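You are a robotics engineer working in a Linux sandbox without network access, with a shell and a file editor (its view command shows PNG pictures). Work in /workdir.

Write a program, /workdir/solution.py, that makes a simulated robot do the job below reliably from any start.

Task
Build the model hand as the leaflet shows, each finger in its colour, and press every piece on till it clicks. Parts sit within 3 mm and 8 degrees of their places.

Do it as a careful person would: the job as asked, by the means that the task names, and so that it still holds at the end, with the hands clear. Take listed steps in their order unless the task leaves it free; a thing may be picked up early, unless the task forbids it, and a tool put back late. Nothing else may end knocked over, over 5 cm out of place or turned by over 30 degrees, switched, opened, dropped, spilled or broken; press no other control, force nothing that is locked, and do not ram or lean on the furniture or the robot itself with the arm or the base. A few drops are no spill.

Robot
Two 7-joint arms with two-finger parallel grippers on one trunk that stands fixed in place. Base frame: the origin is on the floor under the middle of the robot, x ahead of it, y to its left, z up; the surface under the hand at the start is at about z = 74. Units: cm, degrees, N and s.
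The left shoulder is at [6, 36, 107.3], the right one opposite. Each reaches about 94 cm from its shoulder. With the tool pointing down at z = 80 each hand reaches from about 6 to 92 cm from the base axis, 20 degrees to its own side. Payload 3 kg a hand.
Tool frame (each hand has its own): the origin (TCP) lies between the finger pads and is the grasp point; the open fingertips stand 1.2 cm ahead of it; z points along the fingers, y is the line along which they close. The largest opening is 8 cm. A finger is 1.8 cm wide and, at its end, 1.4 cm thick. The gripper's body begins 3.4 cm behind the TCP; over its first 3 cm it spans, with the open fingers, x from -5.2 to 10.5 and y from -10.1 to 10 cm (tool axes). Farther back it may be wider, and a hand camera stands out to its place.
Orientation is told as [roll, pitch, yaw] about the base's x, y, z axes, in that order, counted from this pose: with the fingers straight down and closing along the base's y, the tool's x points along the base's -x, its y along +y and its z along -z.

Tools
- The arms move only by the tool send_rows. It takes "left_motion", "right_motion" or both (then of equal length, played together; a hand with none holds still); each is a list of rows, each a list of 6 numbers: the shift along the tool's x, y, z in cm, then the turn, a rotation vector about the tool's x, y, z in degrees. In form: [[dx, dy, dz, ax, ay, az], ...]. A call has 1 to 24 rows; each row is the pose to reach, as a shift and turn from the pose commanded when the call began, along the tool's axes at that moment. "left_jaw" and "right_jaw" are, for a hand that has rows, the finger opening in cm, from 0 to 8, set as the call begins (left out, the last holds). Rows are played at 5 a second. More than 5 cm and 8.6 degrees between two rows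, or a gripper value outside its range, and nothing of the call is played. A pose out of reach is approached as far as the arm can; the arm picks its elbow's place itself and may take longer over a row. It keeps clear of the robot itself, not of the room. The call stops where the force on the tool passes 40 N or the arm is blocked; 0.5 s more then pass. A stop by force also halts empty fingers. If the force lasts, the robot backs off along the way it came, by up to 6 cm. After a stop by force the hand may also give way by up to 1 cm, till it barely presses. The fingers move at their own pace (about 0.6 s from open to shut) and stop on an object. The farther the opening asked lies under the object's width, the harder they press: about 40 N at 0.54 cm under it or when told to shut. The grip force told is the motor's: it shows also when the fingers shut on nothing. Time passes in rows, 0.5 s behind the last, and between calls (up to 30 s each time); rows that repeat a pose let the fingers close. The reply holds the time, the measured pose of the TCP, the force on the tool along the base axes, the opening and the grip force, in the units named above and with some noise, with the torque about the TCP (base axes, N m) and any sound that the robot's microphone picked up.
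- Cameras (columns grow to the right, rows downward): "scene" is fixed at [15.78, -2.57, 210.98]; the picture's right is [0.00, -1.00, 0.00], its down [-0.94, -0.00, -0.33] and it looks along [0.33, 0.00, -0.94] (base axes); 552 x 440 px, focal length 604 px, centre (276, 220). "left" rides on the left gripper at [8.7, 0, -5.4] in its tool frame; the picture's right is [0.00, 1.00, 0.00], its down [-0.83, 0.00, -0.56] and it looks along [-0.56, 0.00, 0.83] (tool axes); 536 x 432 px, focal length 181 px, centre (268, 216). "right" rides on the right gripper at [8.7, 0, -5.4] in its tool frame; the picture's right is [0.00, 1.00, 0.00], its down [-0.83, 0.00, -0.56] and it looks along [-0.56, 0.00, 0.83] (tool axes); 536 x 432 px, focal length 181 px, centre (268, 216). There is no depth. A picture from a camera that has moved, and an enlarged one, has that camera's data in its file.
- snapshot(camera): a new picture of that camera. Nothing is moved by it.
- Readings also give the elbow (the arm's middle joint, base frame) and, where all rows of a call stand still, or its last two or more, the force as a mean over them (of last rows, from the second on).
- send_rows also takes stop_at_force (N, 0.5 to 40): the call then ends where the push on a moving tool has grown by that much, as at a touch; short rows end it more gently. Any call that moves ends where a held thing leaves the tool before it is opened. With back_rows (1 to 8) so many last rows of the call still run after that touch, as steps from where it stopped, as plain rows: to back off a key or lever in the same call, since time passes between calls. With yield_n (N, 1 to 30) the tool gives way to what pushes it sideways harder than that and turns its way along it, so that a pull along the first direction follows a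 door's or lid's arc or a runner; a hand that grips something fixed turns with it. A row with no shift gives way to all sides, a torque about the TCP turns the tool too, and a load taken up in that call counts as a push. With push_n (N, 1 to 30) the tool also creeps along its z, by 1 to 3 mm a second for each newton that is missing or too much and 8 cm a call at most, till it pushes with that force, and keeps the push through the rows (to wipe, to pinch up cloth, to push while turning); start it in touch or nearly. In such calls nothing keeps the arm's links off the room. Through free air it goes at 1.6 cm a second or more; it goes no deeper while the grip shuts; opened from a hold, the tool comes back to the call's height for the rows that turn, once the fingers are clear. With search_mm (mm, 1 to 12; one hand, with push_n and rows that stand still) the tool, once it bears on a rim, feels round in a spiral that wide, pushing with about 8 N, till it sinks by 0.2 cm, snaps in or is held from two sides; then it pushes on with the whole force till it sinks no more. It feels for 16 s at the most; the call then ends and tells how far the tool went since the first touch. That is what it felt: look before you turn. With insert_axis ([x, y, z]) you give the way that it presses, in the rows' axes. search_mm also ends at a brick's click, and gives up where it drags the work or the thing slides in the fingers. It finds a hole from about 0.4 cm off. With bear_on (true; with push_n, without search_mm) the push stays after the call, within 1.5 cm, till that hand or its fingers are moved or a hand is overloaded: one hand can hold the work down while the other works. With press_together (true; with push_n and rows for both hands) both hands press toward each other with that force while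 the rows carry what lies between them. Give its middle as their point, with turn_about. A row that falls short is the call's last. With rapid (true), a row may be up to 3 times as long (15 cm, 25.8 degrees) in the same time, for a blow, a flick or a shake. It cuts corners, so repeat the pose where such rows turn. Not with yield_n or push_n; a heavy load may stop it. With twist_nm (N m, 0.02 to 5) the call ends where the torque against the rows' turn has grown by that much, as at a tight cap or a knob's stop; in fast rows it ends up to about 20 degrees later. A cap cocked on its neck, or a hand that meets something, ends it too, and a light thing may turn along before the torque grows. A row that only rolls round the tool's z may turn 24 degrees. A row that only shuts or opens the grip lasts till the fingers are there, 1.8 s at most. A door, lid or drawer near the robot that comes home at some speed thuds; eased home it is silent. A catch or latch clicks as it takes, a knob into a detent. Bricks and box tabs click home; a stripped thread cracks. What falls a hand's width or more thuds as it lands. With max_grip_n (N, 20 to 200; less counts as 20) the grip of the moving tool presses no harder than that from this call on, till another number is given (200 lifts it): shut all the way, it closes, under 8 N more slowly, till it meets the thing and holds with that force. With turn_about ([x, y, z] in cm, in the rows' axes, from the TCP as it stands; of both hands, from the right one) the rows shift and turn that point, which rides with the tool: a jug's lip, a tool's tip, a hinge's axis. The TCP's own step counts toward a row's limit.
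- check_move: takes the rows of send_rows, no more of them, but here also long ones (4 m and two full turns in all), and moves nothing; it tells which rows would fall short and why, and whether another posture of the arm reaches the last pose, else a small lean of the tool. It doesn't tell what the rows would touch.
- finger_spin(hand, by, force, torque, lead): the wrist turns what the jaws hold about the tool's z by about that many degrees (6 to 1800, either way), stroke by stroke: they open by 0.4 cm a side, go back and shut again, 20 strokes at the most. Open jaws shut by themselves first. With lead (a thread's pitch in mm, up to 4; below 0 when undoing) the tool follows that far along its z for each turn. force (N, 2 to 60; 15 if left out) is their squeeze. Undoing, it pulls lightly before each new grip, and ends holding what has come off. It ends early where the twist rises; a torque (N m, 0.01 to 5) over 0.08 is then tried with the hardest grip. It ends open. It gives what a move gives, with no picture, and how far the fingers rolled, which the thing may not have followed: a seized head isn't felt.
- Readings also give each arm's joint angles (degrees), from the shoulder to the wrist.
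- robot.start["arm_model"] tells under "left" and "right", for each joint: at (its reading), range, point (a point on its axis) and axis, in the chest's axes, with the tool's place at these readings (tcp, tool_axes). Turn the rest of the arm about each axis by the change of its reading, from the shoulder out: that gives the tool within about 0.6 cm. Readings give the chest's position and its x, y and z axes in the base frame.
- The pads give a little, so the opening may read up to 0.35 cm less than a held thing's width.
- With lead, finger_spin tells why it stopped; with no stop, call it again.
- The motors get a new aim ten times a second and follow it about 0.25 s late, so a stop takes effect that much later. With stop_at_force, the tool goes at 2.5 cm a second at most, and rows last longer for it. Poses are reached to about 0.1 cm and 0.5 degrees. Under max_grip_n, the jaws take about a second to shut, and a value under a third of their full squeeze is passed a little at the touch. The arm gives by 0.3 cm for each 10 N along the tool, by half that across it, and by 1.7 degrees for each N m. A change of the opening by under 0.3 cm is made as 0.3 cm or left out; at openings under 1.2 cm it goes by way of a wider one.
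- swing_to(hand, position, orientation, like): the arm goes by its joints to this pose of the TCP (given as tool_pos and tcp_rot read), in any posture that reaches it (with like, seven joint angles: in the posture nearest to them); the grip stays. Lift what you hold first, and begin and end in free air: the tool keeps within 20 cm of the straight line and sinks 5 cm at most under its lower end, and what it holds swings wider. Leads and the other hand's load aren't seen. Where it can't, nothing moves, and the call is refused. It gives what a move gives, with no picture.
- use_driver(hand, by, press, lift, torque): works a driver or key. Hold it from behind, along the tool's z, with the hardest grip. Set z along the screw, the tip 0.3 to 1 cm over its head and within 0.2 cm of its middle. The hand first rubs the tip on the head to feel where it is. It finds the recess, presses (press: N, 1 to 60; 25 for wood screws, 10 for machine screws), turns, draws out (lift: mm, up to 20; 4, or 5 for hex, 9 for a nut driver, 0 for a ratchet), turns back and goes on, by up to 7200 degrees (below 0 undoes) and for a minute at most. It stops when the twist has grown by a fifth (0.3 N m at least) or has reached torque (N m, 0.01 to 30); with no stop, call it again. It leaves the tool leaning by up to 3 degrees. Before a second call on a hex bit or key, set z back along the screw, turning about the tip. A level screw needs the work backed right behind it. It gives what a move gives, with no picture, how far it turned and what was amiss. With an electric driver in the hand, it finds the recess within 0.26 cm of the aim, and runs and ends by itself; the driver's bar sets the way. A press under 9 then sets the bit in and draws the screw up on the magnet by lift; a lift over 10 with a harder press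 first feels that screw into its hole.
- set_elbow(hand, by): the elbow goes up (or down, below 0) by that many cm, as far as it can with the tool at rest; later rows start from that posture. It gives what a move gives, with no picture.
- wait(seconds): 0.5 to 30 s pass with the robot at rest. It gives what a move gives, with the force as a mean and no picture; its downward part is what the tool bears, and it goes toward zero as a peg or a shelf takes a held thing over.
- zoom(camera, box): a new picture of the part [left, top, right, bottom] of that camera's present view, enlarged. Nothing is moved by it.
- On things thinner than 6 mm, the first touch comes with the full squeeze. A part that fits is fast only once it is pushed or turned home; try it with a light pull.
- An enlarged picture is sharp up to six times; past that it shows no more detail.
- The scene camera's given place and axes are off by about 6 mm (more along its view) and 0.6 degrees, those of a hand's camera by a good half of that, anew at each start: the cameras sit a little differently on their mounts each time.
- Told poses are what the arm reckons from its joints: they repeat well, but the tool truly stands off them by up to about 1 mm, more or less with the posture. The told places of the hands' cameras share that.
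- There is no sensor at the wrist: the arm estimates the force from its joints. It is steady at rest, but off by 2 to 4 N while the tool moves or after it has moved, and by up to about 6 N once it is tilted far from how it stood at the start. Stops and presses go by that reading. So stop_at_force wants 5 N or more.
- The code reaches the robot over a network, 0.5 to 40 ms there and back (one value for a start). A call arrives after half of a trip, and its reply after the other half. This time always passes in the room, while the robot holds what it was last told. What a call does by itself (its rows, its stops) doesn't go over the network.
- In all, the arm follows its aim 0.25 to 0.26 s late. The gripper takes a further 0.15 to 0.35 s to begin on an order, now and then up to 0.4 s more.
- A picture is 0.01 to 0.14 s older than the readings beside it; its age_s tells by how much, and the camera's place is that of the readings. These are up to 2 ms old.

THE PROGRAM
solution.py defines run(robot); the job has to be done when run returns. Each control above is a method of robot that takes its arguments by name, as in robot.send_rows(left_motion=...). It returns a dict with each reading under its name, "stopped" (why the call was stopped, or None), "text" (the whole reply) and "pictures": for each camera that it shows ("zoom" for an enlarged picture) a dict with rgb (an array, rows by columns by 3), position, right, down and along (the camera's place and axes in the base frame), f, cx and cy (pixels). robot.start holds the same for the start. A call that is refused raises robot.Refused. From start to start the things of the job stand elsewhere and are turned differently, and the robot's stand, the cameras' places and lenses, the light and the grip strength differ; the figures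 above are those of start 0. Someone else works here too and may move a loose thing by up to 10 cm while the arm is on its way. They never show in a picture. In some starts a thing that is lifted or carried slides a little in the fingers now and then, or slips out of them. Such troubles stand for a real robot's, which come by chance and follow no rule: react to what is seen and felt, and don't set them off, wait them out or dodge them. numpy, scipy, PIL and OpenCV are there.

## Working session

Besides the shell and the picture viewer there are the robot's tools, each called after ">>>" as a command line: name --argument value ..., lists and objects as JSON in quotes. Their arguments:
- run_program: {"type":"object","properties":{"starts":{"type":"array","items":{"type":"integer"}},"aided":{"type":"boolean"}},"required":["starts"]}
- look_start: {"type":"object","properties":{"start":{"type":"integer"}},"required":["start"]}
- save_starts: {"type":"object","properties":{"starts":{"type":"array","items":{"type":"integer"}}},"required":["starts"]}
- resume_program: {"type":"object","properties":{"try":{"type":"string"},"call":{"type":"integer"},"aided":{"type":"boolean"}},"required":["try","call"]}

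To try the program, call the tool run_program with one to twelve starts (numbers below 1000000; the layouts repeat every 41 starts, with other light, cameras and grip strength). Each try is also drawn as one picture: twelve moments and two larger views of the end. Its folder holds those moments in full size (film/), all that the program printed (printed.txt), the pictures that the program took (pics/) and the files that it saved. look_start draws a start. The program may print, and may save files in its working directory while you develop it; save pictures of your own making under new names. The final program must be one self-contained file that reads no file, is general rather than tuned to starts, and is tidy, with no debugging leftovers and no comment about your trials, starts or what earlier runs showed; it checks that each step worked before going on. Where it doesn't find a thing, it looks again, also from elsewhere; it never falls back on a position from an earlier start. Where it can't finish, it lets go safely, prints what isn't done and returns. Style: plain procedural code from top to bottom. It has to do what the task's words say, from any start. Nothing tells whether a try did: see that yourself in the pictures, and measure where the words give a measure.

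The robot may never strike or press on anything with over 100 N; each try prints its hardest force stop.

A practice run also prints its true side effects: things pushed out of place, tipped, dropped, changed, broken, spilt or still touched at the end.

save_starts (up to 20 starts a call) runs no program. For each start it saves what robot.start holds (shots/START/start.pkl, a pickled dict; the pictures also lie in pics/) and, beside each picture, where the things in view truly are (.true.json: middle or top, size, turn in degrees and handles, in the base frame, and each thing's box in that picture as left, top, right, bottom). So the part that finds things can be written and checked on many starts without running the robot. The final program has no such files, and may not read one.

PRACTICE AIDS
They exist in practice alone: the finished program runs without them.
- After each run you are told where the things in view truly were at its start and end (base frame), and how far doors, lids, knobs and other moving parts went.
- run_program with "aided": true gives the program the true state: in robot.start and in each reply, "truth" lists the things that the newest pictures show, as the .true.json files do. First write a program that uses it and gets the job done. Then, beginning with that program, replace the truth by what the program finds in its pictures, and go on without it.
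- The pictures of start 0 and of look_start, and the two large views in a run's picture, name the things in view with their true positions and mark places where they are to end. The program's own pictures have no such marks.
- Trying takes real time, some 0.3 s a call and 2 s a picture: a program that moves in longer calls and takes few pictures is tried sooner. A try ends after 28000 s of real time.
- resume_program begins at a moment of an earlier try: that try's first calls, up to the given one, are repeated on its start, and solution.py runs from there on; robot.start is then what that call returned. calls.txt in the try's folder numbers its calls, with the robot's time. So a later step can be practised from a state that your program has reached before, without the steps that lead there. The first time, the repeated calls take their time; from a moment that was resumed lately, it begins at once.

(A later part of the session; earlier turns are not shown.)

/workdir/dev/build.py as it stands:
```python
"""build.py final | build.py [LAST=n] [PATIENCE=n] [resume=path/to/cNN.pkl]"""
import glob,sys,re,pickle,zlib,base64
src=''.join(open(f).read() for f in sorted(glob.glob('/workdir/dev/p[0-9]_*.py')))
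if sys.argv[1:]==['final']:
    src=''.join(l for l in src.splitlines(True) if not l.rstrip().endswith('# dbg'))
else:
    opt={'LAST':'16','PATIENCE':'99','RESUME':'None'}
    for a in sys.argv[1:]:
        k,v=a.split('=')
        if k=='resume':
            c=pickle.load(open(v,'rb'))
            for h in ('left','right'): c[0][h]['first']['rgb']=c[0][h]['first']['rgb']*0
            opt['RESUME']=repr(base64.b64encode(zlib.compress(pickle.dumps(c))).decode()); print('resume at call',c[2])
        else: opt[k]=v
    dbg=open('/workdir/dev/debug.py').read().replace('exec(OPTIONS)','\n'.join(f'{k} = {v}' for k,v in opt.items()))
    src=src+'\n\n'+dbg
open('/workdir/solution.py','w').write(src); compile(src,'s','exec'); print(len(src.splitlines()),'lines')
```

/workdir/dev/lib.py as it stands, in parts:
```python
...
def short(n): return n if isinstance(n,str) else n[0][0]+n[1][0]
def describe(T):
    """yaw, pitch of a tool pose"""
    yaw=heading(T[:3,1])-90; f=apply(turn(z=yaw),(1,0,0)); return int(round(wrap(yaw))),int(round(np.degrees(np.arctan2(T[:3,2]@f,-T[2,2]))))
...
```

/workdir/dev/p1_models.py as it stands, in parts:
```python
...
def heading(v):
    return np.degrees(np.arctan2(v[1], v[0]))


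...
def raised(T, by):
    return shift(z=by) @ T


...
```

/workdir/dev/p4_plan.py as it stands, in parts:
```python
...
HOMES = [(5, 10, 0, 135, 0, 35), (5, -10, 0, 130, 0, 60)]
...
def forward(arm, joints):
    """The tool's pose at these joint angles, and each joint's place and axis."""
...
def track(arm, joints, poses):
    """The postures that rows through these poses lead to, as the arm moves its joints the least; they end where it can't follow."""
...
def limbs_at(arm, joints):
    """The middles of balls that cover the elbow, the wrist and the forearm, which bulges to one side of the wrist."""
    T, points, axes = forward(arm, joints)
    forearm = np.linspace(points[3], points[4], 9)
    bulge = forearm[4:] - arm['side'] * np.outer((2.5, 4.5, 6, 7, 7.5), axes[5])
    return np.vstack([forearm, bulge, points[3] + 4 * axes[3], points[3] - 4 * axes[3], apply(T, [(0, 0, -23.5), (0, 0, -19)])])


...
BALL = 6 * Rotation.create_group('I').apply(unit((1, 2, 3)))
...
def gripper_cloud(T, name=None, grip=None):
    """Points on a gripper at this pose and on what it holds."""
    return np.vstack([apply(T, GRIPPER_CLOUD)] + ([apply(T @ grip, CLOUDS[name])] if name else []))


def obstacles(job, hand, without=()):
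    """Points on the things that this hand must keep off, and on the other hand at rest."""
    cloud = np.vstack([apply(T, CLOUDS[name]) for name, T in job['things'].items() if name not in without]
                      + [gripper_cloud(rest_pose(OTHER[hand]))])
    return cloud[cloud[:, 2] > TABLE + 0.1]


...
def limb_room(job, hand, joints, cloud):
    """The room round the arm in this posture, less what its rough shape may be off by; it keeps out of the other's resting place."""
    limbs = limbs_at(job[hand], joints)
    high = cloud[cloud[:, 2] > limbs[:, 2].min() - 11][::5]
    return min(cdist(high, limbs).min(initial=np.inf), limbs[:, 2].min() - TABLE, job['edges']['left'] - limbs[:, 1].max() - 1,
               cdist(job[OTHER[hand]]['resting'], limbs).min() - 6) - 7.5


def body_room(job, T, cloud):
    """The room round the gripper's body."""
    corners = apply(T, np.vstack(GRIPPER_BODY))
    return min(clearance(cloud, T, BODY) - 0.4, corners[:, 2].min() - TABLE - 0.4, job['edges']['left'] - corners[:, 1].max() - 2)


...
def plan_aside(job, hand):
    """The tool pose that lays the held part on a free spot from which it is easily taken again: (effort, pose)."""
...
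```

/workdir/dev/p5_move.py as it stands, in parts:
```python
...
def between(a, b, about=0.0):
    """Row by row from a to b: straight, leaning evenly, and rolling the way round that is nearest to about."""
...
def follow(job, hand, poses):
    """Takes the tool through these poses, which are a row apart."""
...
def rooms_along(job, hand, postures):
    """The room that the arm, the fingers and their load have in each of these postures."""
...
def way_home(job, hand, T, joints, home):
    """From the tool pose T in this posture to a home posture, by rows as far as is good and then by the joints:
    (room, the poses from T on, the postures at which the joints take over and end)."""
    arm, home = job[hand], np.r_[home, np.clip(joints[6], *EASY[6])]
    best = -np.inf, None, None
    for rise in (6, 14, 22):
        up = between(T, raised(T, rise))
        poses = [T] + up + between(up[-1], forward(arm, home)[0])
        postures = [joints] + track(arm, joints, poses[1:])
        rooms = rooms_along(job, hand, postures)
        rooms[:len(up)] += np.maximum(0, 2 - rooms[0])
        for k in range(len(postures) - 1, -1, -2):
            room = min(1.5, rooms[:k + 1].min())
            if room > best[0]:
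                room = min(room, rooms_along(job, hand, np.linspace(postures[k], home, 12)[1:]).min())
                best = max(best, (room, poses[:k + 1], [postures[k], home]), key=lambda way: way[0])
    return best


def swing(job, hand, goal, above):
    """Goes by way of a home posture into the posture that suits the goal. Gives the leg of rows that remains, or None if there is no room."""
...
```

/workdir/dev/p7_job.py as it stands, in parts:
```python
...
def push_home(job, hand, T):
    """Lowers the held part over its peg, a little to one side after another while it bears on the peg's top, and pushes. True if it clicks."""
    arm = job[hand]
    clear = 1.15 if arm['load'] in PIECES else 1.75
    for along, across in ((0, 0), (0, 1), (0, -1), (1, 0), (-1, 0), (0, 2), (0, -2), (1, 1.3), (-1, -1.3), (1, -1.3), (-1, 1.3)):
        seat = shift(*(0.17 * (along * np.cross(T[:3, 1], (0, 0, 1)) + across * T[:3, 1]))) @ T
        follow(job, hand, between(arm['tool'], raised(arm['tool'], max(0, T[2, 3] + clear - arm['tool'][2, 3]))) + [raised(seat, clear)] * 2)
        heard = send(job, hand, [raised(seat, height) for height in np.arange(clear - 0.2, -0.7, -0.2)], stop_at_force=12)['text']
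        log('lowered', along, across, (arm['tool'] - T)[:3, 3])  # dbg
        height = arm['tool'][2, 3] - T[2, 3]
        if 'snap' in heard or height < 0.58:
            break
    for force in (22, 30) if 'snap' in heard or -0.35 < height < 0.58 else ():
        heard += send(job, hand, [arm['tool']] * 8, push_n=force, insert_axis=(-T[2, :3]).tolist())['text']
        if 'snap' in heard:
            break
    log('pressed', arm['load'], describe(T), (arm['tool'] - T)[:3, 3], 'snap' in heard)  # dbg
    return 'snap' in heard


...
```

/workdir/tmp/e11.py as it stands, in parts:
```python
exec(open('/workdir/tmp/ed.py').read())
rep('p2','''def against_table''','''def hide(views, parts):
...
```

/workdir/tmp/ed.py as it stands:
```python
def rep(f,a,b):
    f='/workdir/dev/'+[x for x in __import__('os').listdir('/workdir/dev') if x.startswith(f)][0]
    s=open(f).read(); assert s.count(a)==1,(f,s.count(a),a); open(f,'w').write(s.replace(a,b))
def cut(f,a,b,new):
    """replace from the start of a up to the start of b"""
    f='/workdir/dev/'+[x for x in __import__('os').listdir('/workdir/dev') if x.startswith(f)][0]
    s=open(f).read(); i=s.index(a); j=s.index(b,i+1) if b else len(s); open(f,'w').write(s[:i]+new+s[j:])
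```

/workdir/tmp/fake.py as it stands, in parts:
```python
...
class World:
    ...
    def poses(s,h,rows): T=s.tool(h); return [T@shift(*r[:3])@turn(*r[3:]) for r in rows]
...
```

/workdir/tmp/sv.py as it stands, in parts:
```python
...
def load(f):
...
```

```bash
cd /workdir && cat dev/debug.py; ls -la tmp/trouble*.pkl; sed -n 1,200p tmp/fake.py
```

```text
import os, pickle, time, traceback
np.set_printoptions(precision=2, suppress=True, linewidth=250)
DBG = {'calls': 0, 'time': 0.0, 'kept': 0, 'truth': {}, 'troubles': 0, 't0': time.time()}
exec(OPTIONS)

def fmt(a):
    if isinstance(a, (float, np.floating)): return '%.2f' % a
    if isinstance(a, (list, tuple)): return '(' + ' '.join(map(fmt, a)) + ')'
    if isinstance(a, dict): return '{' + ' '.join(f'{k}:{fmt(v)}' for k, v in a.items()) + '}'
    return str(a).replace('\n', ' ')

def log(*a):
    with open('log.txt', 'a') as f: f.write('%d t%.0f r%.0f ' % (DBG['calls'], DBG['time'], time.time() - DBG['t0']) + ' '.join(map(fmt, a)) + '\n')

def extra(r): return [l for l in r['text'].split('\n') if not l.startswith(('left', 'right', 'time', 'chest'))]

def describe(T):
    yaw = heading(T[:3, 1]) - 90; f = apply(turn(z=yaw), (1, 0, 0))
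    return int(round(wrap(yaw))), int(round(np.degrees(np.arctan2(T[:3, 2] @ f, -T[2, 2]))))

def tname(n):
    w = n.split(); return {'wrist': 'stand', 'printed': 'palm'}.get(w[0]) or (w[0], 'knuckle' if w[1] == 'knuckle' else 'tip' if w[2] == 'tip' else 'middle')

def show(job, only=None):
    out = []
    for n, T in job['things'].items():
        if only and n != only: continue
        c = apply(T, (0, 0, (PIECES[n][1] + (PEG if PIECES[n][2] else 0)) / 2) if n in PIECES else (-1.7, 0, 4.75) if n == 'palm' else (0, 0, 3.8))
        t = DBG['truth'].get(n)
        out.append((n if isinstance(n, str) else n[0][0] + n[1][0], c, round(heading(T[:3, 2]) + 90 if n in PIECES else heading(T[:3, 0])), round(np.degrees(np.arccos(min(1, T[2, 2]))))) + (('err', c - t['centre'], t['yaw'], t['tilt']) if t else ()))
    return out

def keep(kind, views, *rest):
    DBG['kept'] += 1
    small = [{k: v[k] for k in ('tool', 'eye', 'axes', 'f', 'centre')} | {'rgb': cv2.imencode('.png', v['rgb'])[1], 'open': cv2.imencode('.png', v['open'].astype(np.uint8))[1],
             'table': (np.log(cv2.GaussianBlur(v['rgb'].astype(np.float32), (0, 0), 0.8)[9, 9] + 6) @ np.array([[1, 0], [-1, -1], [0, 1]]) - v['chroma'][9, 9]).astype(np.float32)} for v in views]
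    pickle.dump((small, rest, dict(DBG['truth'])), open('k%03d_%s.pkl' % (DBG['calls'], kind), 'wb'))

class recorder:
    def __init__(self, robot):
        self.robot, self.start, self.Refused = robot, robot.start, robot.Refused
        if RESUME:
            import base64, zlib
            old = pickle.loads(zlib.decompress(base64.b64decode(RESUME)))[0]
            self.start = dict(robot.start, pictures={h: old[h]['first'] for h in SIDE})
    def __getattr__(self, name):
        def go(**kw):
            try: r = getattr(self.robot, name)(**kw)
            except self.Refused as e: DBG['calls'] += 1; log('REFUSED', name, e); raise
            DBG['calls'] += 1; DBG['time'] = r.get('time', DBG['time'])
            for t in r.get('truth', []):
                try: DBG['truth'][tname(t['name'])] = t
                except Exception: pass
            return r
        return go

def checkpoint(job, steps):
    log('STEP', len(steps)); DBG['left'] = list(steps)
    pickle.dump(({k: v for k, v in job.items() if k != 'robot'}, list(steps), DBG['calls']), open('c%02d.pkl' % (16 - len(steps)), 'wb'))
    if 16 - len(steps) >= LAST: steps.clear()

def resumed(job):
    if not RESUME: return job
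    import base64, zlib
    old, DBG['steps'], DBG['calls'] = pickle.loads(zlib.decompress(base64.b64decode(RESUME)))
    old['robot'] = job['robot']; note(old, job['robot'].start); return old

def steps_left(job, steps):
    DBG['left'] = list(DBG.get('steps', steps)); return DBG.get('steps', steps)

def stop_here(job):
    DBG['troubles'] += 1; log(' < '.join(f'{f.name}:{f.lineno}' for f in traceback.extract_tb(__import__('sys').exc_info()[2])[::-1]))
    pickle.dump(({k: v for k, v in job.items() if k != 'robot'}, list(DBG.get('left', ['stand', 'palm', *PIECES])), DBG['calls']), open('t%03d.pkl' % DBG['calls'], 'wb'))
    if DBG['troubles'] >= PATIENCE: raise SystemExit('stopped at trouble')

def surveyed(job):
    if job['surveys'] == 1:
        pickle.dump(({k: v for k, v in job.items() if k != 'robot'}, ['stand', 'palm', *PIECES], DBG['calls'], dict(DBG['truth'])), open('first.pkl', 'wb'))
        if LAST == 0: raise SystemExit('surveyed')
-rw-r--r-- 1 agent agent 5586 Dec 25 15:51 tmp/trouble0.pkl
-rw-r--r-- 1 agent agent 5632 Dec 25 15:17 tmp/trouble1.pkl
-rw-r--r-- 1 agent agent 5202 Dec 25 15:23 tmp/trouble12.pkl
-rw-r--r-- 1 agent agent 6151 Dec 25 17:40 tmp/trouble13.pkl
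-rw-r--r-- 1 agent agent 5632 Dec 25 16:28 tmp/trouble14.pkl
-rw-r--r-- 1 agent agent 6163 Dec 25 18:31 tmp/trouble15.pkl
-rw-r--r-- 1 agent agent 5397 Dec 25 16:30 tmp/trouble18.pkl
-rw-r--r-- 1 agent agent 6547 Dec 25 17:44 tmp/trouble2.pkl
-rw-r--r-- 1 agent agent 5628 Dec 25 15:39 tmp/trouble20.pkl
-rw-r--r-- 1 agent agent 5609 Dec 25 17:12 tmp/trouble21.pkl
-rw-r--r-- 1 agent agent 6315 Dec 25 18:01 tmp/trouble24.pkl
-rw-r--r-- 1 agent agent 6134 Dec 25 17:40 tmp/trouble25.pkl
-rw-r--r-- 1 agent agent 1504 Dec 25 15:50 tmp/trouble26.pkl
-rw-r--r-- 1 agent agent 5981 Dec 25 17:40 tmp/trouble27.pkl
-rw-r--r-- 1 agent agent 5573 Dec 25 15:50 tmp/trouble36.pkl
-rw-r--r-- 1 agent agent 5626 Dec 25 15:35 tmp/trouble37.pkl
-rw-r--r-- 1 agent agent 5618 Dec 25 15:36 tmp/trouble38.pkl
-rw-r--r-- 1 agent agent 6548 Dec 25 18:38 tmp/trouble4.pkl
-rw-r--r-- 1 agent agent 5230 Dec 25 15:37 tmp/trouble40.pkl
-rw-r--r-- 1 agent agent 5635 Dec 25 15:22 tmp/trouble7.pkl
-rw-r--r-- 1 agent agent 5389 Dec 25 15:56 tmp/trouble9.pkl
"""Kinematic stand-in: python tmp/fake.py L... ; perception is replaced by the true poses."""
exec(open('/workdir/dev/lib.py').read())
import traceback,copy
VERB=int(os.environ.get('V',0)); SEED=int(os.environ.get('SEED',0)); STOP=int(os.environ.get('STOP',16))
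def fmt(a):
    if isinstance(a,(float,np.floating)): return '%.2f'%a
    if isinstance(a,(list,tuple)): return '('+' '.join(map(fmt,a))+')'
    return str(a).replace('\n',' ')
OUT=[]
def log(*a):
    if VERB>1 or VERB and a[0] not in('send','swung','route','lowered','pressed','picked') or VERB and a[0]=='route' and a[5]==0: print('   ',' '.join(map(fmt,a))[:300],flush=True)
    if a[0]=='plan': W.last=a
    if a[0]=='swing': W.ev.append('sw'+('L' if W.held[a[1]] else '')+('' if a[2]>1.4 else '%.1f'%a[2]))
    if a[0] in('aside','drag','handover'): W.ev.append(a[0]+('(%s %.0f)'%(short(a[1]),a[2]) if a[0]=='aside' else ''))
    if a[0]=='picked' and W.last[2]>330: W.ev.append('cost%.0f'%W.last[2])
    if a[0]=='seat' and 100<a[2]<1e9: W.ev.append('SEAT%.0f'%a[2])
    if a[0]=='site': W.ev.append('site%s'%a[2])
    if a[0]=='TROUBLE': W.ev.append('TROUBLE[%s]'%a[2])
def keep(*a): pass
def show(*a): return ''
def extra(r): return ''
def surveyed(job): pass
def recorder(r): return r
def resumed(job): W.job=job; return job
def steps_left(job,steps): return steps[:STOP]
def checkpoint(job,steps):
    done=(['stand','palm',*PIECES])[min(STOP,16)-len(steps)-1]
    if W.ev: OUT.append(short(done)+':'+','.join(W.ev))
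    W.ev=[]
def stop_here(job):
    if VERB: print(' < '.join(f'{f.name}:{f.lineno}' for f in traceback.extract_tb(sys.exc_info()[2])[::-1]))
    W.troubles+=1
    if W.troubles==1: pickle.dump({k:v for k,v in job.items() if k!='robot'},open(f'/workdir/tmp/trouble{W.L}.pkl','wb'))
    if W.troubles>3: raise SystemExit
class World:
    class Refused(Exception): pass
    def __init__(s,L):
        sc=pickle.load(open(f'/workdir/scenes/{L}.pkl','rb')); s.L=L; s.edges=sc['edges']; s.things=dict(sc['things']); s.ev=[]; s.troubles=0; s.rows=0; s.worst={}
        rng=np.random.default_rng(SEED*100+L)
        for n,t in sc['truth'].items():
            if n in PIECES:
                T=true_piece(t); s.things[n]=raised(T,max(0,TABLE-lowest(T,SHAPES[n])))
            if n=='palm' and abs(wrap(heading(s.things[n][:3,0])-t['yaw']))>90: s.things[n]=s.things[n]@shift(-1.7)@turn(z=180)@shift(1.7)
        if SEED:
            for n in s.things:
                if n in PIECES or n=='palm':
                    c=middle(n,s.things[n]); s.things[n]=shift(*c)@shift(*rng.normal(0,0.12,2))@turn(z=rng.normal(0,1.5))@shift(*-c)@s.things[n]
        st=sc['start']; s.arm={h:{'side':SIDE[h],'shoulder':np.add(st['chest position'],(6,36*SIDE[h],0))} for h in SIDE}
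        s.q={h:np.array(st[h+'_joint angles']) for h in SIDE}; s.gap={h:8.0 for h in SIDE}; s.held={h:None for h in SIDE}
        s.start=dict(s.reply(),**{'chest position':st['chest position']})
        s.start['pictures']={}
        for h in SIDE:
            C=s.tool(h)@MOUNT; s.start['pictures'][h]={'position':C[:3,3],'right':C[:3,0],'down':C[:3,1],'along':C[:3,2]}
    def tool(s,h): return forward(s.arm[h],s.q[h])[0]
    def reply(s,text='',stopped=None):
        r={'text':text,'stopped':stopped}
        for h in SIDE:
            T=s.tool(h); r.update({h+'_tool_pos':T[:3,3],h+'_tcp_rot':Rotation.from_matrix((T@DOWN)[:3,:3]).as_euler('xyz',degrees=True),h+'_joint angles':s.q[h],h+'_finger_gap':s.gap[h]})
        return r
    def poses(s,h,rows): T=s.tool(h); return [T@shift(*r[:3])@turn(*r[3:]) for r in rows]
    def check_move(s,**kw): return {'text':'every row is in reach'}
    def hit(s,h,qs,tag,touch=False):
        o=OTHER[h]; held=s.held[h]; gone=[x[0] for x in s.held.values() if x]
        names=[n for n in s.things if n not in gone]
        clouds=[apply(s.things[n],CLOUDS[n]) for n in names]; cloud=np.vstack(clouds)
        fing=solids(finger_shape(s.gap[h])); load=held and solids(placed(held[1],SHAPES[held[0]]))
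        oc=gripper_cloud(s.tool(o)); ol=limbs_at(s.arm[o],s.q[o])
        for q in qs:
            T=forward(s.arm[h],q)[0]; limbs=limbs_at(s.arm[h],q)
            vals={'body':clearance(cloud,T,BODY,1),'limb':min(cdist(cloud[::3],limbs).min(),limbs[:,2].min()-TABLE,s.edges['left']-limbs[:,1].max()-1)-6,'table':lowest(T,GRIPPER_BODY+finger_shape(s.gap[h]))-TABLE+0.5*touch,
                  'arms':min(cdist(limbs,ol).min()-13,cdist(limbs,oc).min()-6.5,clearance(oc,T,BODY+fing,1))}
            if not touch:
                vals['finger']=clearance(cloud[cloud[:,2]>lowest(T,finger_shape(0))-0.02],T,fing,1)+0.15
                if held: vals['load']=clearance(cloud,T,load,1)+0.3
            for k,v in vals.items():
                if v<0 and not any(e.startswith('HIT '+k) for e in s.ev):
                    near=names[int(np.argmin([clearance(c,T,BODY if k=='body' else fing if k=='finger' else load,5) for c in clouds]))] if k in('body','finger','load') else ''
                    s.ev.append('HIT %s %.1f %s %s'%(k,v,near and short(near),tag)); log(s.ev[-1],h,T[:3,3],describe(T),q.round(),s.q[o].round(),s.tool(o)[:3,3],describe(s.tool(o)),cdist(limbs,ol).min(),np.unravel_index(cdist(limbs,ol).argmin(),(18,18)),cdist(limbs,oc).min(),clearance(oc,T,BODY+fing,1))
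    def send_rows(s,stop_at_force=None,push_n=None,insert_axis=None,**kw):
        h='left' if 'left_motion' in kw else 'right'; rows=np.array([[0]*6]+kw[h+'_motion']); assert len(rows)<=25
        poses=s.poses(h,rows[1:]); text=''; T0=s.tool(h)
        for a,b in zip([T0]+poses,poses):
            d,an=apart(a,b)
            if d>5 or an>8.6: raise s.Refused('row too long %.1f %.1f'%(d,an))
        if h+'_jaw' in kw:
            g=kw[h+'_jaw']
            if g==0:
                s.gap[h]=0
                for n,P in s.things.items():
                    loc=apply(np.linalg.inv(T0)@P,CLOUDS[n]); m=(abs(loc[:,0])<0.9)&(abs(loc[:,1])<3.5)&(abs(loc[:,2]-0.2)<1)
                    if m.sum()>3 and (n in PIECES or n in('palm','stand')) and n==W.last[1]:
                        G=np.linalg.inv(T0)@P; s.gap[h]=np.ptp(loc[m,1])-0.1
                        if n in PIECES and abs(G[1,2])<0.7:
                            c=middle(n,G); G=shift(c[0],0,c[2])@turning(G[:3,2],G[:3,2]*(1,0,1))@shift(*-c)@G; s.gap[h]=1.85*PIECES[n][0]
                        elif n in PIECES:
                            c=middle(n,G); G=shift(c[0],0,c[2])@turning(G[:3,2],G[:3,2]*(0,1,0))@shift(*-c)@G
                        elif n=='palm' and abs(G[1,1])>0.7:
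                            G=turning(G[:3,1],(0,np.sign(G[1,1]),0))@G; G[1,3]=0; s.gap[h]=2.38
                        s.held[h]=(n,G); break
            else:
                if s.held[h] and s.held[h][0] in PIECES:
                    n=s.held[h][0]; P=s.things[n]
                    if 0.1<abs(P[2,2]) and P[2,2]<0.9:
                        c=middle(n,P); s.things[n]=shift(*c[:2],TABLE+PIECES[n][0])@turning(P[:3,2],P[:3,2]*(1,1,0))@shift(*-c)@P
                s.gap[h]=g; s.held[h]=None
        held=s.held[h]
        if stop_at_force and held:
            n,G=held; seat=places(s.things['stand'])[n]
            if n!='stand' and np.linalg.norm((poses[-1]@G-seat)[:2,3])<0.2 and stop_at_force==12: poses=[raised(poses[-1],(seat-poses[-1]@G)[2,3])]; text='snap'
            else: poses[-1]=raised(poses[-1],max(0,TABLE-lowest(poses[-1]@G,SHAPES[n])))
        elif stop_at_force==7: poses[-1]=raised(poses[-1],0.6)
        qs=track(s.arm[h],s.q[h],poses); s.rows+=len(poses)+3
        fr=[f.name for f in traceback.extract_stack()[-7:-2]]
        if len(poses)>1 or apart(T0,poses[0])[0]>0.01 or h+'_jaw' in kw and kw[h+'_jaw']: s.hit(h,qs,'/'.join(fr[-3:]),touch=bool(push_n or stop_at_force and (held or stop_at_force==7)))
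        if qs: s.q[h]=qs[-1]
        if held: s.things[held[0]]=s.tool(h)@held[1]
        if push_n==10: s.things['palm']=shift(*(s.tool(h)-T0)[:2,3])@s.things['palm']
        return s.reply(text)
    def swing_to(s,hand,position,orientation,like):
        s.hit(hand,np.linspace(s.q[hand],like,16),'swing'); s.q[hand]=np.array(like)
        if s.held[hand]: s.things[s.held[hand][0]]=s.tool(hand)@s.held[hand][1]
        return s.reply()
def survey(job):
    stations=STATIONS[job['surveys']%len(STATIONS)]; job['surveys']+=1
    for hand,side in SIDE.items():
        rest(job,OTHER[hand])
        for x,y,slant in stations: travel(job,hand,camera_at((x,side*y,112),180,slant)); jaws(job,hand,8)
    job['edges']=W.edges; job['things']=dict(W.things); note_stand(job,W.things['stand'])
def look(*a): return None
def inspect(job,name,hand,T):
    close_views(job,hand,T,middle(name,job['things'][name]),6 if name in PIECES else 11); job['things'][name]=W.things[name]
def sight_peg(job,*a): note_stand(job,W.things['stand']); return 1
def measure_grip(job,hand,*a): job[hand]['grip']=W.held[hand][1]
_print=print
if __name__=='__main__':
  for L in map(int,sys.argv[1:]):
    W=World(L); OUT.clear(); t0=time.time()
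    import io,contextlib
    try:
        with contextlib.redirect_stdout(sys.stdout if VERB else io.StringIO()): run(W)
    except SystemExit: OUT.append('GAVE UP')
    except Exception: OUT.append('CRASH '+traceback.format_exc()[-600:])
    print(L,'built',len(W.job['built']),'%.0fs'%(time.time()-t0),'|',' | '.join(OUT+W.ev),flush=True)
```

```bash
cd /workdir && cat > tmp/e1.py <<'EOF'
exec(open('/workdir/tmp/ed.py').read())
rep('p7',"""        follow(job, hand, between(arm['tool'], raised(arm['tool'], max(0, T[2, 3] + clear - arm['tool'][2, 3]))) + [raised(seat, clear)] * 2)
""","""        lifted = raised(arm['tool'], max(0, T[2, 3] + clear - arm['tool'][2, 3]))
        follow(job, hand, between(arm['tool'], lifted) + between(lifted, raised(seat, clear)) + [raised(seat, clear)])
""")
EOF
python tmp/e1.py && cat dev/lib.py && V=1 SEED=3 timeout 560 python tmp/fake.py 15 | tail -60 | cut -c1-260
```

```text
import glob,pickle,sys,time,json,os
def log(*a): LOG.append(a)
LOG=[]
src=''.join(open(f).read() for f in sorted(glob.glob(os.environ.get('SRC','/workdir/dev')+'/p[0-9]_*.py')))
exec(compile(src,'sol','exec'),globals())
np.set_printoptions(precision=2,suppress=True,linewidth=170)
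def rd_pose(S_,h):
    T=np.eye(4); T[:3,:3]=Rotation.from_euler('xyz',S_[h+'_tcp_rot'],degrees=True).as_matrix(); T=T@DOWN; T[:3,3]=S_[h+'_tool_pos']; return T
def tname(n):
    w=n.split(); return {'wrist':'stand','printed':'palm'}.get(w[0]) or (w[0],'knuckle' if w[1]=='knuckle' else 'tip' if w[2]=='tip' else 'middle')
def true_piece(t):
    n=tname(t['name']); L=PIECES[n][1]+(PEG if PIECES[n][2] else 0)
    return shift(*t['centre'])@turn(z=t['yaw']-90)@turn(y=t['tilt'])@shift(z=-L/2)
def draw(view,rgb,items,col=(255,0,255)):
    im=np.ascontiguousarray(rgb[:,:,::-1]).copy()
    for parts in items:
        P,_=outline(view,parts,600)
        if len(P):
            for u in project(view,P)[0]:
                if abs(u).max()<2000: cv2.circle(im,(int(round(u[0])),int(round(u[1]))),0,col,-1)
    return im
def mont(ims,cols,out='tmp/a.png',sc=1):
    ims=[cv2.resize(i,None,fx=sc,fy=sc,interpolation=cv2.INTER_AREA) if sc!=1 else i for i in ims]
    while len(ims)%cols: ims.append(ims[0]*0)
    cv2.imwrite('/workdir/'+out,np.vstack([np.hstack(ims[i:i+cols]) for i in range(0,len(ims),cols)]))
def survey_views(s):
    D=pickle.load(open(f'/workdir/runs/014_start{s}/survey.pkl','rb')); cams={}; views=[]
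    for h,S_,ps in D['views']:
        if h not in cams:
            v=make_view(ps[0],8,{'mount':MOUNT,'table':np.zeros(2,np.float32)})
            cams[h]={'mount':true_mount(v),'table':np.median(v['chroma'][140:250,130:400].reshape(-1,2),0)}
        for p in ps:
            v=make_view(p,8,cams[h]); v['rgb']=p['rgb']; views.append(v)
    return D,cams,views
def rectify(v,T,xr,yr,s):
    X,Y=np.meshgrid(np.arange(xr[0]*s,xr[1]*s)/s,np.arange(yr[1]*s,yr[0]*s,-1)/s)
    im=sample(np.ascontiguousarray(v['rgb'][:,:,::-1]),project(v,apply(T,np.dstack([X,Y,0*X])))[0])
    for x in range(int(np.ceil(xr[0])),int(xr[1])+1):
        for y in range(int(np.ceil(yr[0])),int(yr[1])+1):
            cv2.circle(im,(int((x-xr[0])*s),int((yr[1]-y)*s)),1 if x%5==0 and y%5==0 else 0,(255,255,0),-1)
    return im
def report(things,truth):
    """errors against the truth list"""
    out=[];worst=0
    for n,t in truth.items():
        k=tname(n)
        if k not in things: out.append(f'MISSING {k}'); continue
        T=things[k]
        if k=='stand': e=T[:2,3]-t['centre'][:2]; out.append('stand %s %.1f'%(e,wrap(heading(T[:,0])-t['yaw'])))
        elif k=='palm': e=apply(T,(-1.7,0,4.75))-t['centre']; out.append('palm %s yaw %.1f tilt %.1f/%d'%(e,wrap(heading(T[:,0])-t['yaw']),np.degrees(np.arccos(T[2,2])),t['tilt']))
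        else:
            L=PIECES[k][1]+(PEG if PIECES[k][2] else 0); e=apply(T,(0,0,L/2))-t['centre']; a=np.degrees(np.arccos(np.clip(T[:3,2]@true_piece(t)[:3,2],-1,1)))
            if np.linalg.norm(e)>0.55 or a>10: out.append('%s %s %s a%.0f t%d/%d'%(*k,e,a,np.degrees(np.arccos(T[2,2])),t['tilt']))
    return ' | '.join(out)

def offline_job(s):
    th,edges=pickle.load(open(f'/workdir/tmp/things{s}.pkl','rb')); S_=pickle.load(open(f'/workdir/shots/{s}/start.pkl','rb'))

    job={'things':th,'edges':edges,'built':[],'failed':[]}
    for h in SIDE: job[h]={'side':SIDE[h],'shoulder':np.array(S_['chest position'])+(6,36*SIDE[h],0),'tool':tool_pose((42,34*SIDE[h],115),0),'load':None,'grip':None,'gap':1.7}
    return job
def short(n): return n if isinstance(n,str) else n[0][0]+n[1][0]
def describe(T):
    """yaw, pitch of a tool pose"""
    yaw=heading(T[:3,1])-90; f=apply(turn(z=yaw),(1,0,0)); return int(round(wrap(yaw))),int(round(np.degrees(np.arctan2(T[:3,2]@f,-T[2,2]))))
def kept(path):
    small,rest_,truth=pickle.load(open(path if path.startswith('/') else '/workdir/runs/'+path,'rb')); views=[]
    for v in small:
        rgb=cv2.imdecode(v['rgb'],1); colour=np.log(cv2.GaussianBlur(rgb.astype(np.float32),(0,0),0.8)+6)
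        views.append(dict(v,rgb=rgb,open=cv2.imdecode(v['open'],0).astype(np.float32),light=colour.mean(2),chroma=colour[...,[0,2]]-colour[...,[1]]-v['table'],scores={}))
    return views,rest_,truth
def over(v,*items):
    """items: (parts, bgr)"""
    im=v['rgb']
    for parts,col in items: im=draw(v,im,[parts],col)[:,:,::-1]
    return np.ascontiguousarray(im[:,:,::-1])
    plan (orange tip) 48.11 (left (98 -45) 3.06)
    seat (orange tip) 38.86 (180 45)
    route left roll 82 room 0 z None 1 [ 40 -21 -33 119  27  76 113]
    plan (yellow tip) 13.17 (right (160 -45) 3.06)
    plan (yellow tip) 13.17 (right (160 -45) 3.06)
    seat (yellow tip) 33.08 (180 47)
    route left roll 26 room 0 z None 1 [ 46 -23 -29 154  24  37 -84]
    route left roll -334 room 0 z None 1 [  61  -30  -43  116  -12   83 -203]
    swing left 1.50 (1 10 ([  38  -14  -34  131   -9   60 -101] [   5   10    0  135    0   35 -101] [  5  10   0 135   0  35 -95] [  7  10  -2 135   1  35 -95]))
    plan (green tip) 5.53 (left (30 -45) 3.06)
    plan (green tip) 5.53 (left (30 -45) 3.06)
    seat (green tip) 31.14 (180 47)
    route left roll 150 room 0 z None 1 [ 15   6   3  88  28 120 111]
    plan (blue tip) 213.58 (right (133 -45) 2.96)
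    route right roll 49 room 0 z None 8 [ 38  55  29  76 -67  84 -46]
    route right roll -311 room 0 z None 1 [-25 -10  63 101  -5  72 115]
    swing right 0.22 (9 3 ([ -1 -10   6 130   1  60 -95] [  5 -10   0 130   0  60 -94] [  5 -10   0 130   0  60 -53] [ 59  44  -2  79 -44  75 -57]))
    plan (blue tip) 213.58 (right (133 -45) 2.96)
    seat (blue tip) inf False
    aside (blue tip) 24.83 ([ 56.67 -16.98  75.63] (-14 -45))
    route right roll -147 room 0 z None 20 [ 29  53 -19  89  33  86   9]
    route right roll 213 room 0 z None 1 [  35   12    2   77   -5  102 -202]
    no swing right -0.30 None
    route right roll -147 room 0 z None 20 [ 29  53 -19  89  33  86   9]
    route right roll 213 room 0 z None 1 [  35   12    2   77   -5  102 -202]
    no swing right -0.30 None
blue tip: no way there for the right hand
    TROUBLE (blue tip) no way there for the right hand
travel:1212 < put_down:1518 < set_aside:1539 < add_part:1692 < do_step:1713
    aside (blue tip) 24.83 ([ 56.67 -16.98  75.63] (-14 -45))
    route right roll -147 room 0 z None 20 [ 29  53 -19  89  33  86   9]
    route right roll 213 room 0 z None 1 [  35   12    2   77   -5  102 -202]
    no swing right -0.30 None
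    route right roll -147 room 0 z None 20 [ 29  53 -19  89  33  86   9]
    route right roll 213 room 0 z None 1 [  35   12    2   77   -5  102 -202]
    no swing right -0.30 None
blue tip: no way there for the right hand
    TROUBLE (blue tip) no way there for the right hand
travel:1212 < put_down:1518 < set_aside:1539 < do_step:1706
    aside (blue tip) 24.83 ([ 56.67 -16.98  75.63] (-14 -45))
    route right roll -147 room 0 z None 20 [ 29  53 -19  89  33  86   9]
    route right roll 213 room 0 z None 1 [  35   12    2   77   -5  102 -202]
    no swing right -0.30 None
    route right roll -147 room 0 z None 20 [ 29  53 -19  89  33  86   9]
    route right roll 213 room 0 z None 1 [  35   12    2   77   -5  102 -202]
    no swing right -0.30 None
blue tip: no way there for the right hand
    TROUBLE (blue tip) no way there for the right hand
travel:1212 < put_down:1518 < set_aside:1539 < do_step:1706
    aside (blue tip) 24.83 ([ 56.67 -16.98  75.63] (-14 -45))
    route right roll -147 room 0 z None 20 [ 29  53 -19  89  33  86   9]
    route right roll 213 room 0 z None 1 [  35   12    2   77   -5  102 -202]
    no swing right -0.30 None
    route right roll -147 room 0 z None 20 [ 29  53 -19  89  33  86   9]
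    route right roll 213 room 0 z None 1 [  35   12    2   77   -5  102 -202]
    no swing right -0.30 None
blue tip: no way there for the right hand
    TROUBLE (blue tip) no way there for the right hand
travel:1212 < put_down:1518 < set_aside:1539 < do_step:1706
15 built 14 81s | stand:site[48.  2.] | palm:drag,handover | rt:sw,aside(rt 63),swL | yk:sw | gm:SEAT102 | ot:aside(ot 59) | yt:sw | GAVE UP | sw0.2 | aside(bt 25) | TROUBLE[no way there for the right hand] | aside(bt 25) | TROUBLE[no way there for the right h
```

```bash
cd /workdir && cat > tmp/t15.py <<'EOF'
exec(open('/workdir/dev/lib.py').read())
job=pickle.load(open('tmp/trouble15.pkl','rb'))
arm=job['right']
print(arm['tool'][:3,3],describe(arm['tool']),arm['joints'],job['left']['tool'][:3,3],job['left']['joints'])
for n,T in job['things'].items(): print(short(n),T[:3,3],round(heading(T[:3,0])))
print(job['edges'])
c,T=plan_aside(job,'right'); print(c,T[:3,3],describe(T))
for h in (0,2.5,5,10,15,20,25,30):
    up=between(arm['tool'],raised(arm['tool'],h+0.01)); P=track(arm,arm['joints'],up); j=P[-1]
    other=job['left']; ol=limbs_at(other,other['joints'])
    cloud = np.vstack([obstacles(job, 'right'), gripper_cloud(other['tool']), *(ol[:, None] + BALL)])
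    Tt=forward(arm,j)[0]
    print(h,len(P)==len(up),j.round(),rooms_along(job,'right',[j]),'body',body_room(job,Tt,cloud),'limb',limb_room(job,'right',j,cloud),'arms',cdist(limbs_at(arm,j),ol).min()-12.5, cdist(job['left']['resting'],limbs_at(arm,j)).min()-13.5)
EOF
python tmp/t15.py
```

```text
[49.3  11.11 78.63] (133, -45) [ 59.74  48.06  -2.7   92.77 -47.44  63.24 -43.75] [ 54.  34. 107.] [  -4.48  -11.32    6.59  131.48    1.49   59.78 -108.78]
leaflet [87.5  1.5 74. ] 0
long board [69.21 15.61 74.  ] 91
short board [ 63.01 -33.25  74.  ] 102
rack [ 81.54 -30.09  74.  ] 90
stand [48.  2. 74.] 0
palm [48.   2.  80.2] 0
rk [41.2  2.  83.8] 0
rt [41.2  2.  86.9] 0
ok [44.55  2.   88.6 ] 0
yk [46.85  2.   88.9 ] 0
gk [49.15  2.   88.6 ] 0
bk [51.45  2.   87.9 ] 0
om [44.55  2.   92.3 ] 0
ym [46.85  2.   93.  ] 0
gm [49.15  2.   92.4 ] 0
bm [51.45  2.   91.  ] 0
ot [44.55  2.   94.7 ] 0
yt [46.85  2.   95.7 ] 0
gt [49.15  2.   94.9 ] 0
{'near': np.float64(26.75), 'left': np.float64(53.25), 'right': np.float64(-67.5)}
24.83195666218768 [ 56.67 -16.98  75.63] (-14, -45)
0 True [ 60.  48.  -3.  93. -47.  63. -44.] [0.81] body 0.8083498907506182 limb 5.214298482426468 arms 19.80785301580059 18.888416907672656
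2.5 True [ 60.  45.  -2.  94. -47.  65. -45.] [0.82] body 0.8223106763166562 limb 6.177381045625502 arms 18.086157272575743 17.156696960600648
5 True [ 60.  42.  -2.  95. -47.  66. -46.] [0.81] body 0.8141959125886008 limb 7.263853563828032 arms 16.03366048869259 15.007128065585068
10 True [ 60.  37.  -2.  96. -46.  69. -49.] [2.22] body 2.2219028371971783 limb 7.3711545719874 arms 11.26529372246435 10.23516605577554
15 True [ 60.  32.  -2.  96. -45.  73. -52.] [2.6] body 2.6 limb 5.580353161295378 arms 6.615663805205948 5.580353161295378
20 True [ 60.  28.  -1.  95. -44.  76. -56.] [1.15] body 2.6 limb 1.1547449556212293 arms 2.197888426533252 1.1547449556212293
25 True [ 60.  25.  -1.  93. -43.  81. -59.] [-3.27] body 2.6 limb -3.27300992884372 arms -2.3814946733809634 -3.27300992884372
30 True [ 61.  23.  -1.  90. -42.  85. -63.] [-7.17] body 1.6771586208783114 limb -7.173782309124581 arms -6.356003122414656 -7.173782309124581
```

```bash
cd /workdir && cat >> tmp/t15.py <<'EOF'
for home in HOMES:
    r=way_home(job,'right',arm['tool'],arm['joints'],home); print(home,r[0],len(r[1]),r[2])
    for rise in (6,10,14,18,22):
        h=np.r_[home,arm['joints'][6]]
        up=between(arm['tool'],raised(arm['tool'],rise)); poses=up+between(up[-1],forward(arm,h)[0]); P=track(arm,arm['joints'],poses)
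        print(rise,len(poses),rooms_along(job,'right',P).round(1), rooms_along(job,'right',np.linspace(P[len(up)-1],h,12)).round(1))
EOF
python tmp/t15.py | tail -22
```

```text
{'near': np.float64(26.75), 'left': np.float64(53.25), 'right': np.float64(-67.5)}
24.83195666218768 [ 56.67 -16.98  75.63] (-14, -45)
0 True [ 60.  48.  -3.  93. -47.  63. -44.] [0.81] body 0.8083498907506182 limb 5.214298482426468 arms 19.80785301580059 18.888416907672656
2.5 True [ 60.  45.  -2.  94. -47.  65. -45.] [0.82] body 0.8223106763166562 limb 6.177381045625502 arms 18.086157272575743 17.156696960600648
5 True [ 60.  42.  -2.  95. -47.  66. -46.] [0.81] body 0.8141959125886008 limb 7.263853563828032 arms 16.03366048869259 15.007128065585068
10 True [ 60.  37.  -2.  96. -46.  69. -49.] [2.22] body 2.2219028371971783 limb 7.3711545719874 arms 11.26529372246435 10.23516605577554
15 True [ 60.  32.  -2.  96. -45.  73. -52.] [2.6] body 2.6 limb 5.580353161295378 arms 6.615663805205948 5.580353161295378
20 True [ 60.  28.  -1.  95. -44.  76. -56.] [1.15] body 2.6 limb 1.1547449556212293 arms 2.197888426533252 1.1547449556212293
25 True [ 60.  25.  -1.  93. -43.  81. -59.] [-3.27] body 2.6 limb -3.27300992884372 arms -2.3814946733809634 -3.27300992884372
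30 True [ 61.  23.  -1.  90. -42.  85. -63.] [-7.17] body 1.6771586208783114 limb -7.173782309124581 arms -6.356003122414656 -7.173782309124581
(5, 10, 0, 135, 0, 35) -0.5550103008109701 25 [array([ 24.89,  10.63, -19.54, 134.94,   6.15,  35.18, -48.12]), array([  5.  ,  10.  ,   0.  , 135.  ,   0.  ,  35.  , -43.75])]
6 20 [ 0.8  0.9 -0.4 -1.6 -2.3 -2.3 -3.  -3.1 -2.4 -0.5  1.8  2.6  2.6  2.6  2.6  2.6  2.6  2.6  2.6  2.6] [ 0.9 -0.8 -2.3 -2.3 -1.2  0.6  2.6  2.6  2.6  2.6  2.6  2.6]
10 21 [ 0.8  0.9  2.2  0.9 -0.4 -1.7 -2.3 -2.3 -1.9 -1.4  0.9  2.6  2.6  2.6  2.6  2.6  2.6  2.6  2.6  2.6  2.6] [ 2.2 -0.3 -2.3 -2.3 -1.3  1.3  2.6  2.6  2.6  2.6  2.6  2.6]
14 22 [ 0.9  0.9  2.2  2.2  1.  -0.3 -1.7 -2.3 -2.3 -1.8 -1.1  1.1  2.6  2.6  2.6  2.6  2.6  2.6  2.6  2.6  2.6  2.6] [ 2.2 -0.3 -2.3 -2.3 -0.6  2.1  2.6  2.6  2.6  2.6  2.6  2.6]
18 23 [ 0.8  1.   2.2  2.3  2.6  2.6  0.8 -0.7 -1.5 -1.1 -0.9 -0.2  1.8  2.6  2.6  2.6  2.6  2.6  2.6  2.6  2.6  2.6  2.6] [ 2.6  1.6 -1.5 -1.2  0.1  2.6  2.6  2.6  2.6  2.6  2.6  2.6]
22 24 [ 0.8  1.   2.2  2.5  2.6 -0.6  0.1  1.4  0.2  0.   0.4  0.3  0.8  2.5  2.6  2.6  2.6  2.6  2.6  2.6  2.6  2.6  2.6  2.6] [-0.6 -0.   1.   0.2  1.6  2.6  2.6  2.6  2.6  2.6  2.6  2.6]
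(5, -10, 0, 130, 0, 60) -0.4316848170510089 5 [array([ 59.78,  32.6 ,  -1.64,  96.37, -44.73,  72.28, -52.13]), array([  5.  , -10.  ,   0.  , 130.  ,   0.  ,  60.  , -43.75])]
6 20 [ 0.8  0.9 -0.4 -1.1 -1.6 -2.3 -2.3 -1.8 -0.5  2.2  2.6  2.6  2.6  2.6  2.6  2.6  2.6  2.6  2.6  2.6] [ 0.9 -0.4 -2.3 -1.7  1.4  2.6  2.6  2.6  2.6  2.6  2.6  2.6]
10 21 [ 0.8  0.9  2.2  1.1 -0.2 -1.5 -2.3 -1.6 -1.1  0.4  2.6  2.6  2.6  2.6  2.6  2.6  2.6  2.6  2.6  2.6  2.6] [ 2.2 -0.4 -2.3 -0.1  2.6  2.6  2.6  2.6  2.6  2.6  2.6  2.6]
14 22 [ 0.9  0.9  2.2  2.2  1.1  0.3 -0.7 -0.9 -0.2  0.5  1.4  2.6  2.6  2.6  2.6  2.6  2.6  2.6  2.6  2.6  2.6  2.6] [ 2.2  0.4 -0.8  1.4  2.6  2.6  2.6  2.6  2.6  2.6  2.6  2.6]
18 23 [ 0.8  1.   2.2  2.3  2.6  2.4  0.9 -0.   0.4  1.6  2.6  2.6  2.6  2.6  2.6  2.6  2.6  2.6  2.6  2.6  2.6  2.6  2.6] [2.6 1.2 1.1 2.6 2.6 2.6 2.6 2.6 2.6 2.6 2.6 2.6]
22 24 [ 0.8  1.   2.2  2.5  2.6 -0.6 -0.5  0.2  1.7  2.3  2.6  2.6  2.6  2.6  2.6  2.6  2.6  2.6  2.6  2.6  2.6  2.6  2.6  2.6] [-0.6 -1.5  0.7  2.6  2.6  2.6  2.6  2.6  2.6  2.6  2.6  2.6]
```

```bash
cd /workdir && cat > tmp/e2.py <<'EOF'
exec(open('/workdir/tmp/ed.py').read())
rep('p5',"""    for rise in (6, 14, 22):
""","""    for rise in (6, 14, 22, 18, 10, 26):
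""")
rep('p5',"""                best = max(best, (room, poses[:k + 1], [postures[k], home]), key=lambda way: way[0])
    return best
""","""                best = max(best, (room, poses[:k + 1], [postures[k], home]), key=lambda way: way[0])
        if best[0] == 1.5:
            break
    return best
""")
EOF
python tmp/e2.py && SEED=3 timeout 560 python tmp/fake.py 15 | cut -c1-400; python dev/build.py
```

```text
15 built 15 65s | stand:site[48.  2.] | palm:drag,handover | rt:sw,aside(rt 63),swL | yk:sw | gm:SEAT102 | ot:aside(ot 59) | yt:sw | bt:sw0.8,aside(bt 25),swL1.1
1828 lines
```

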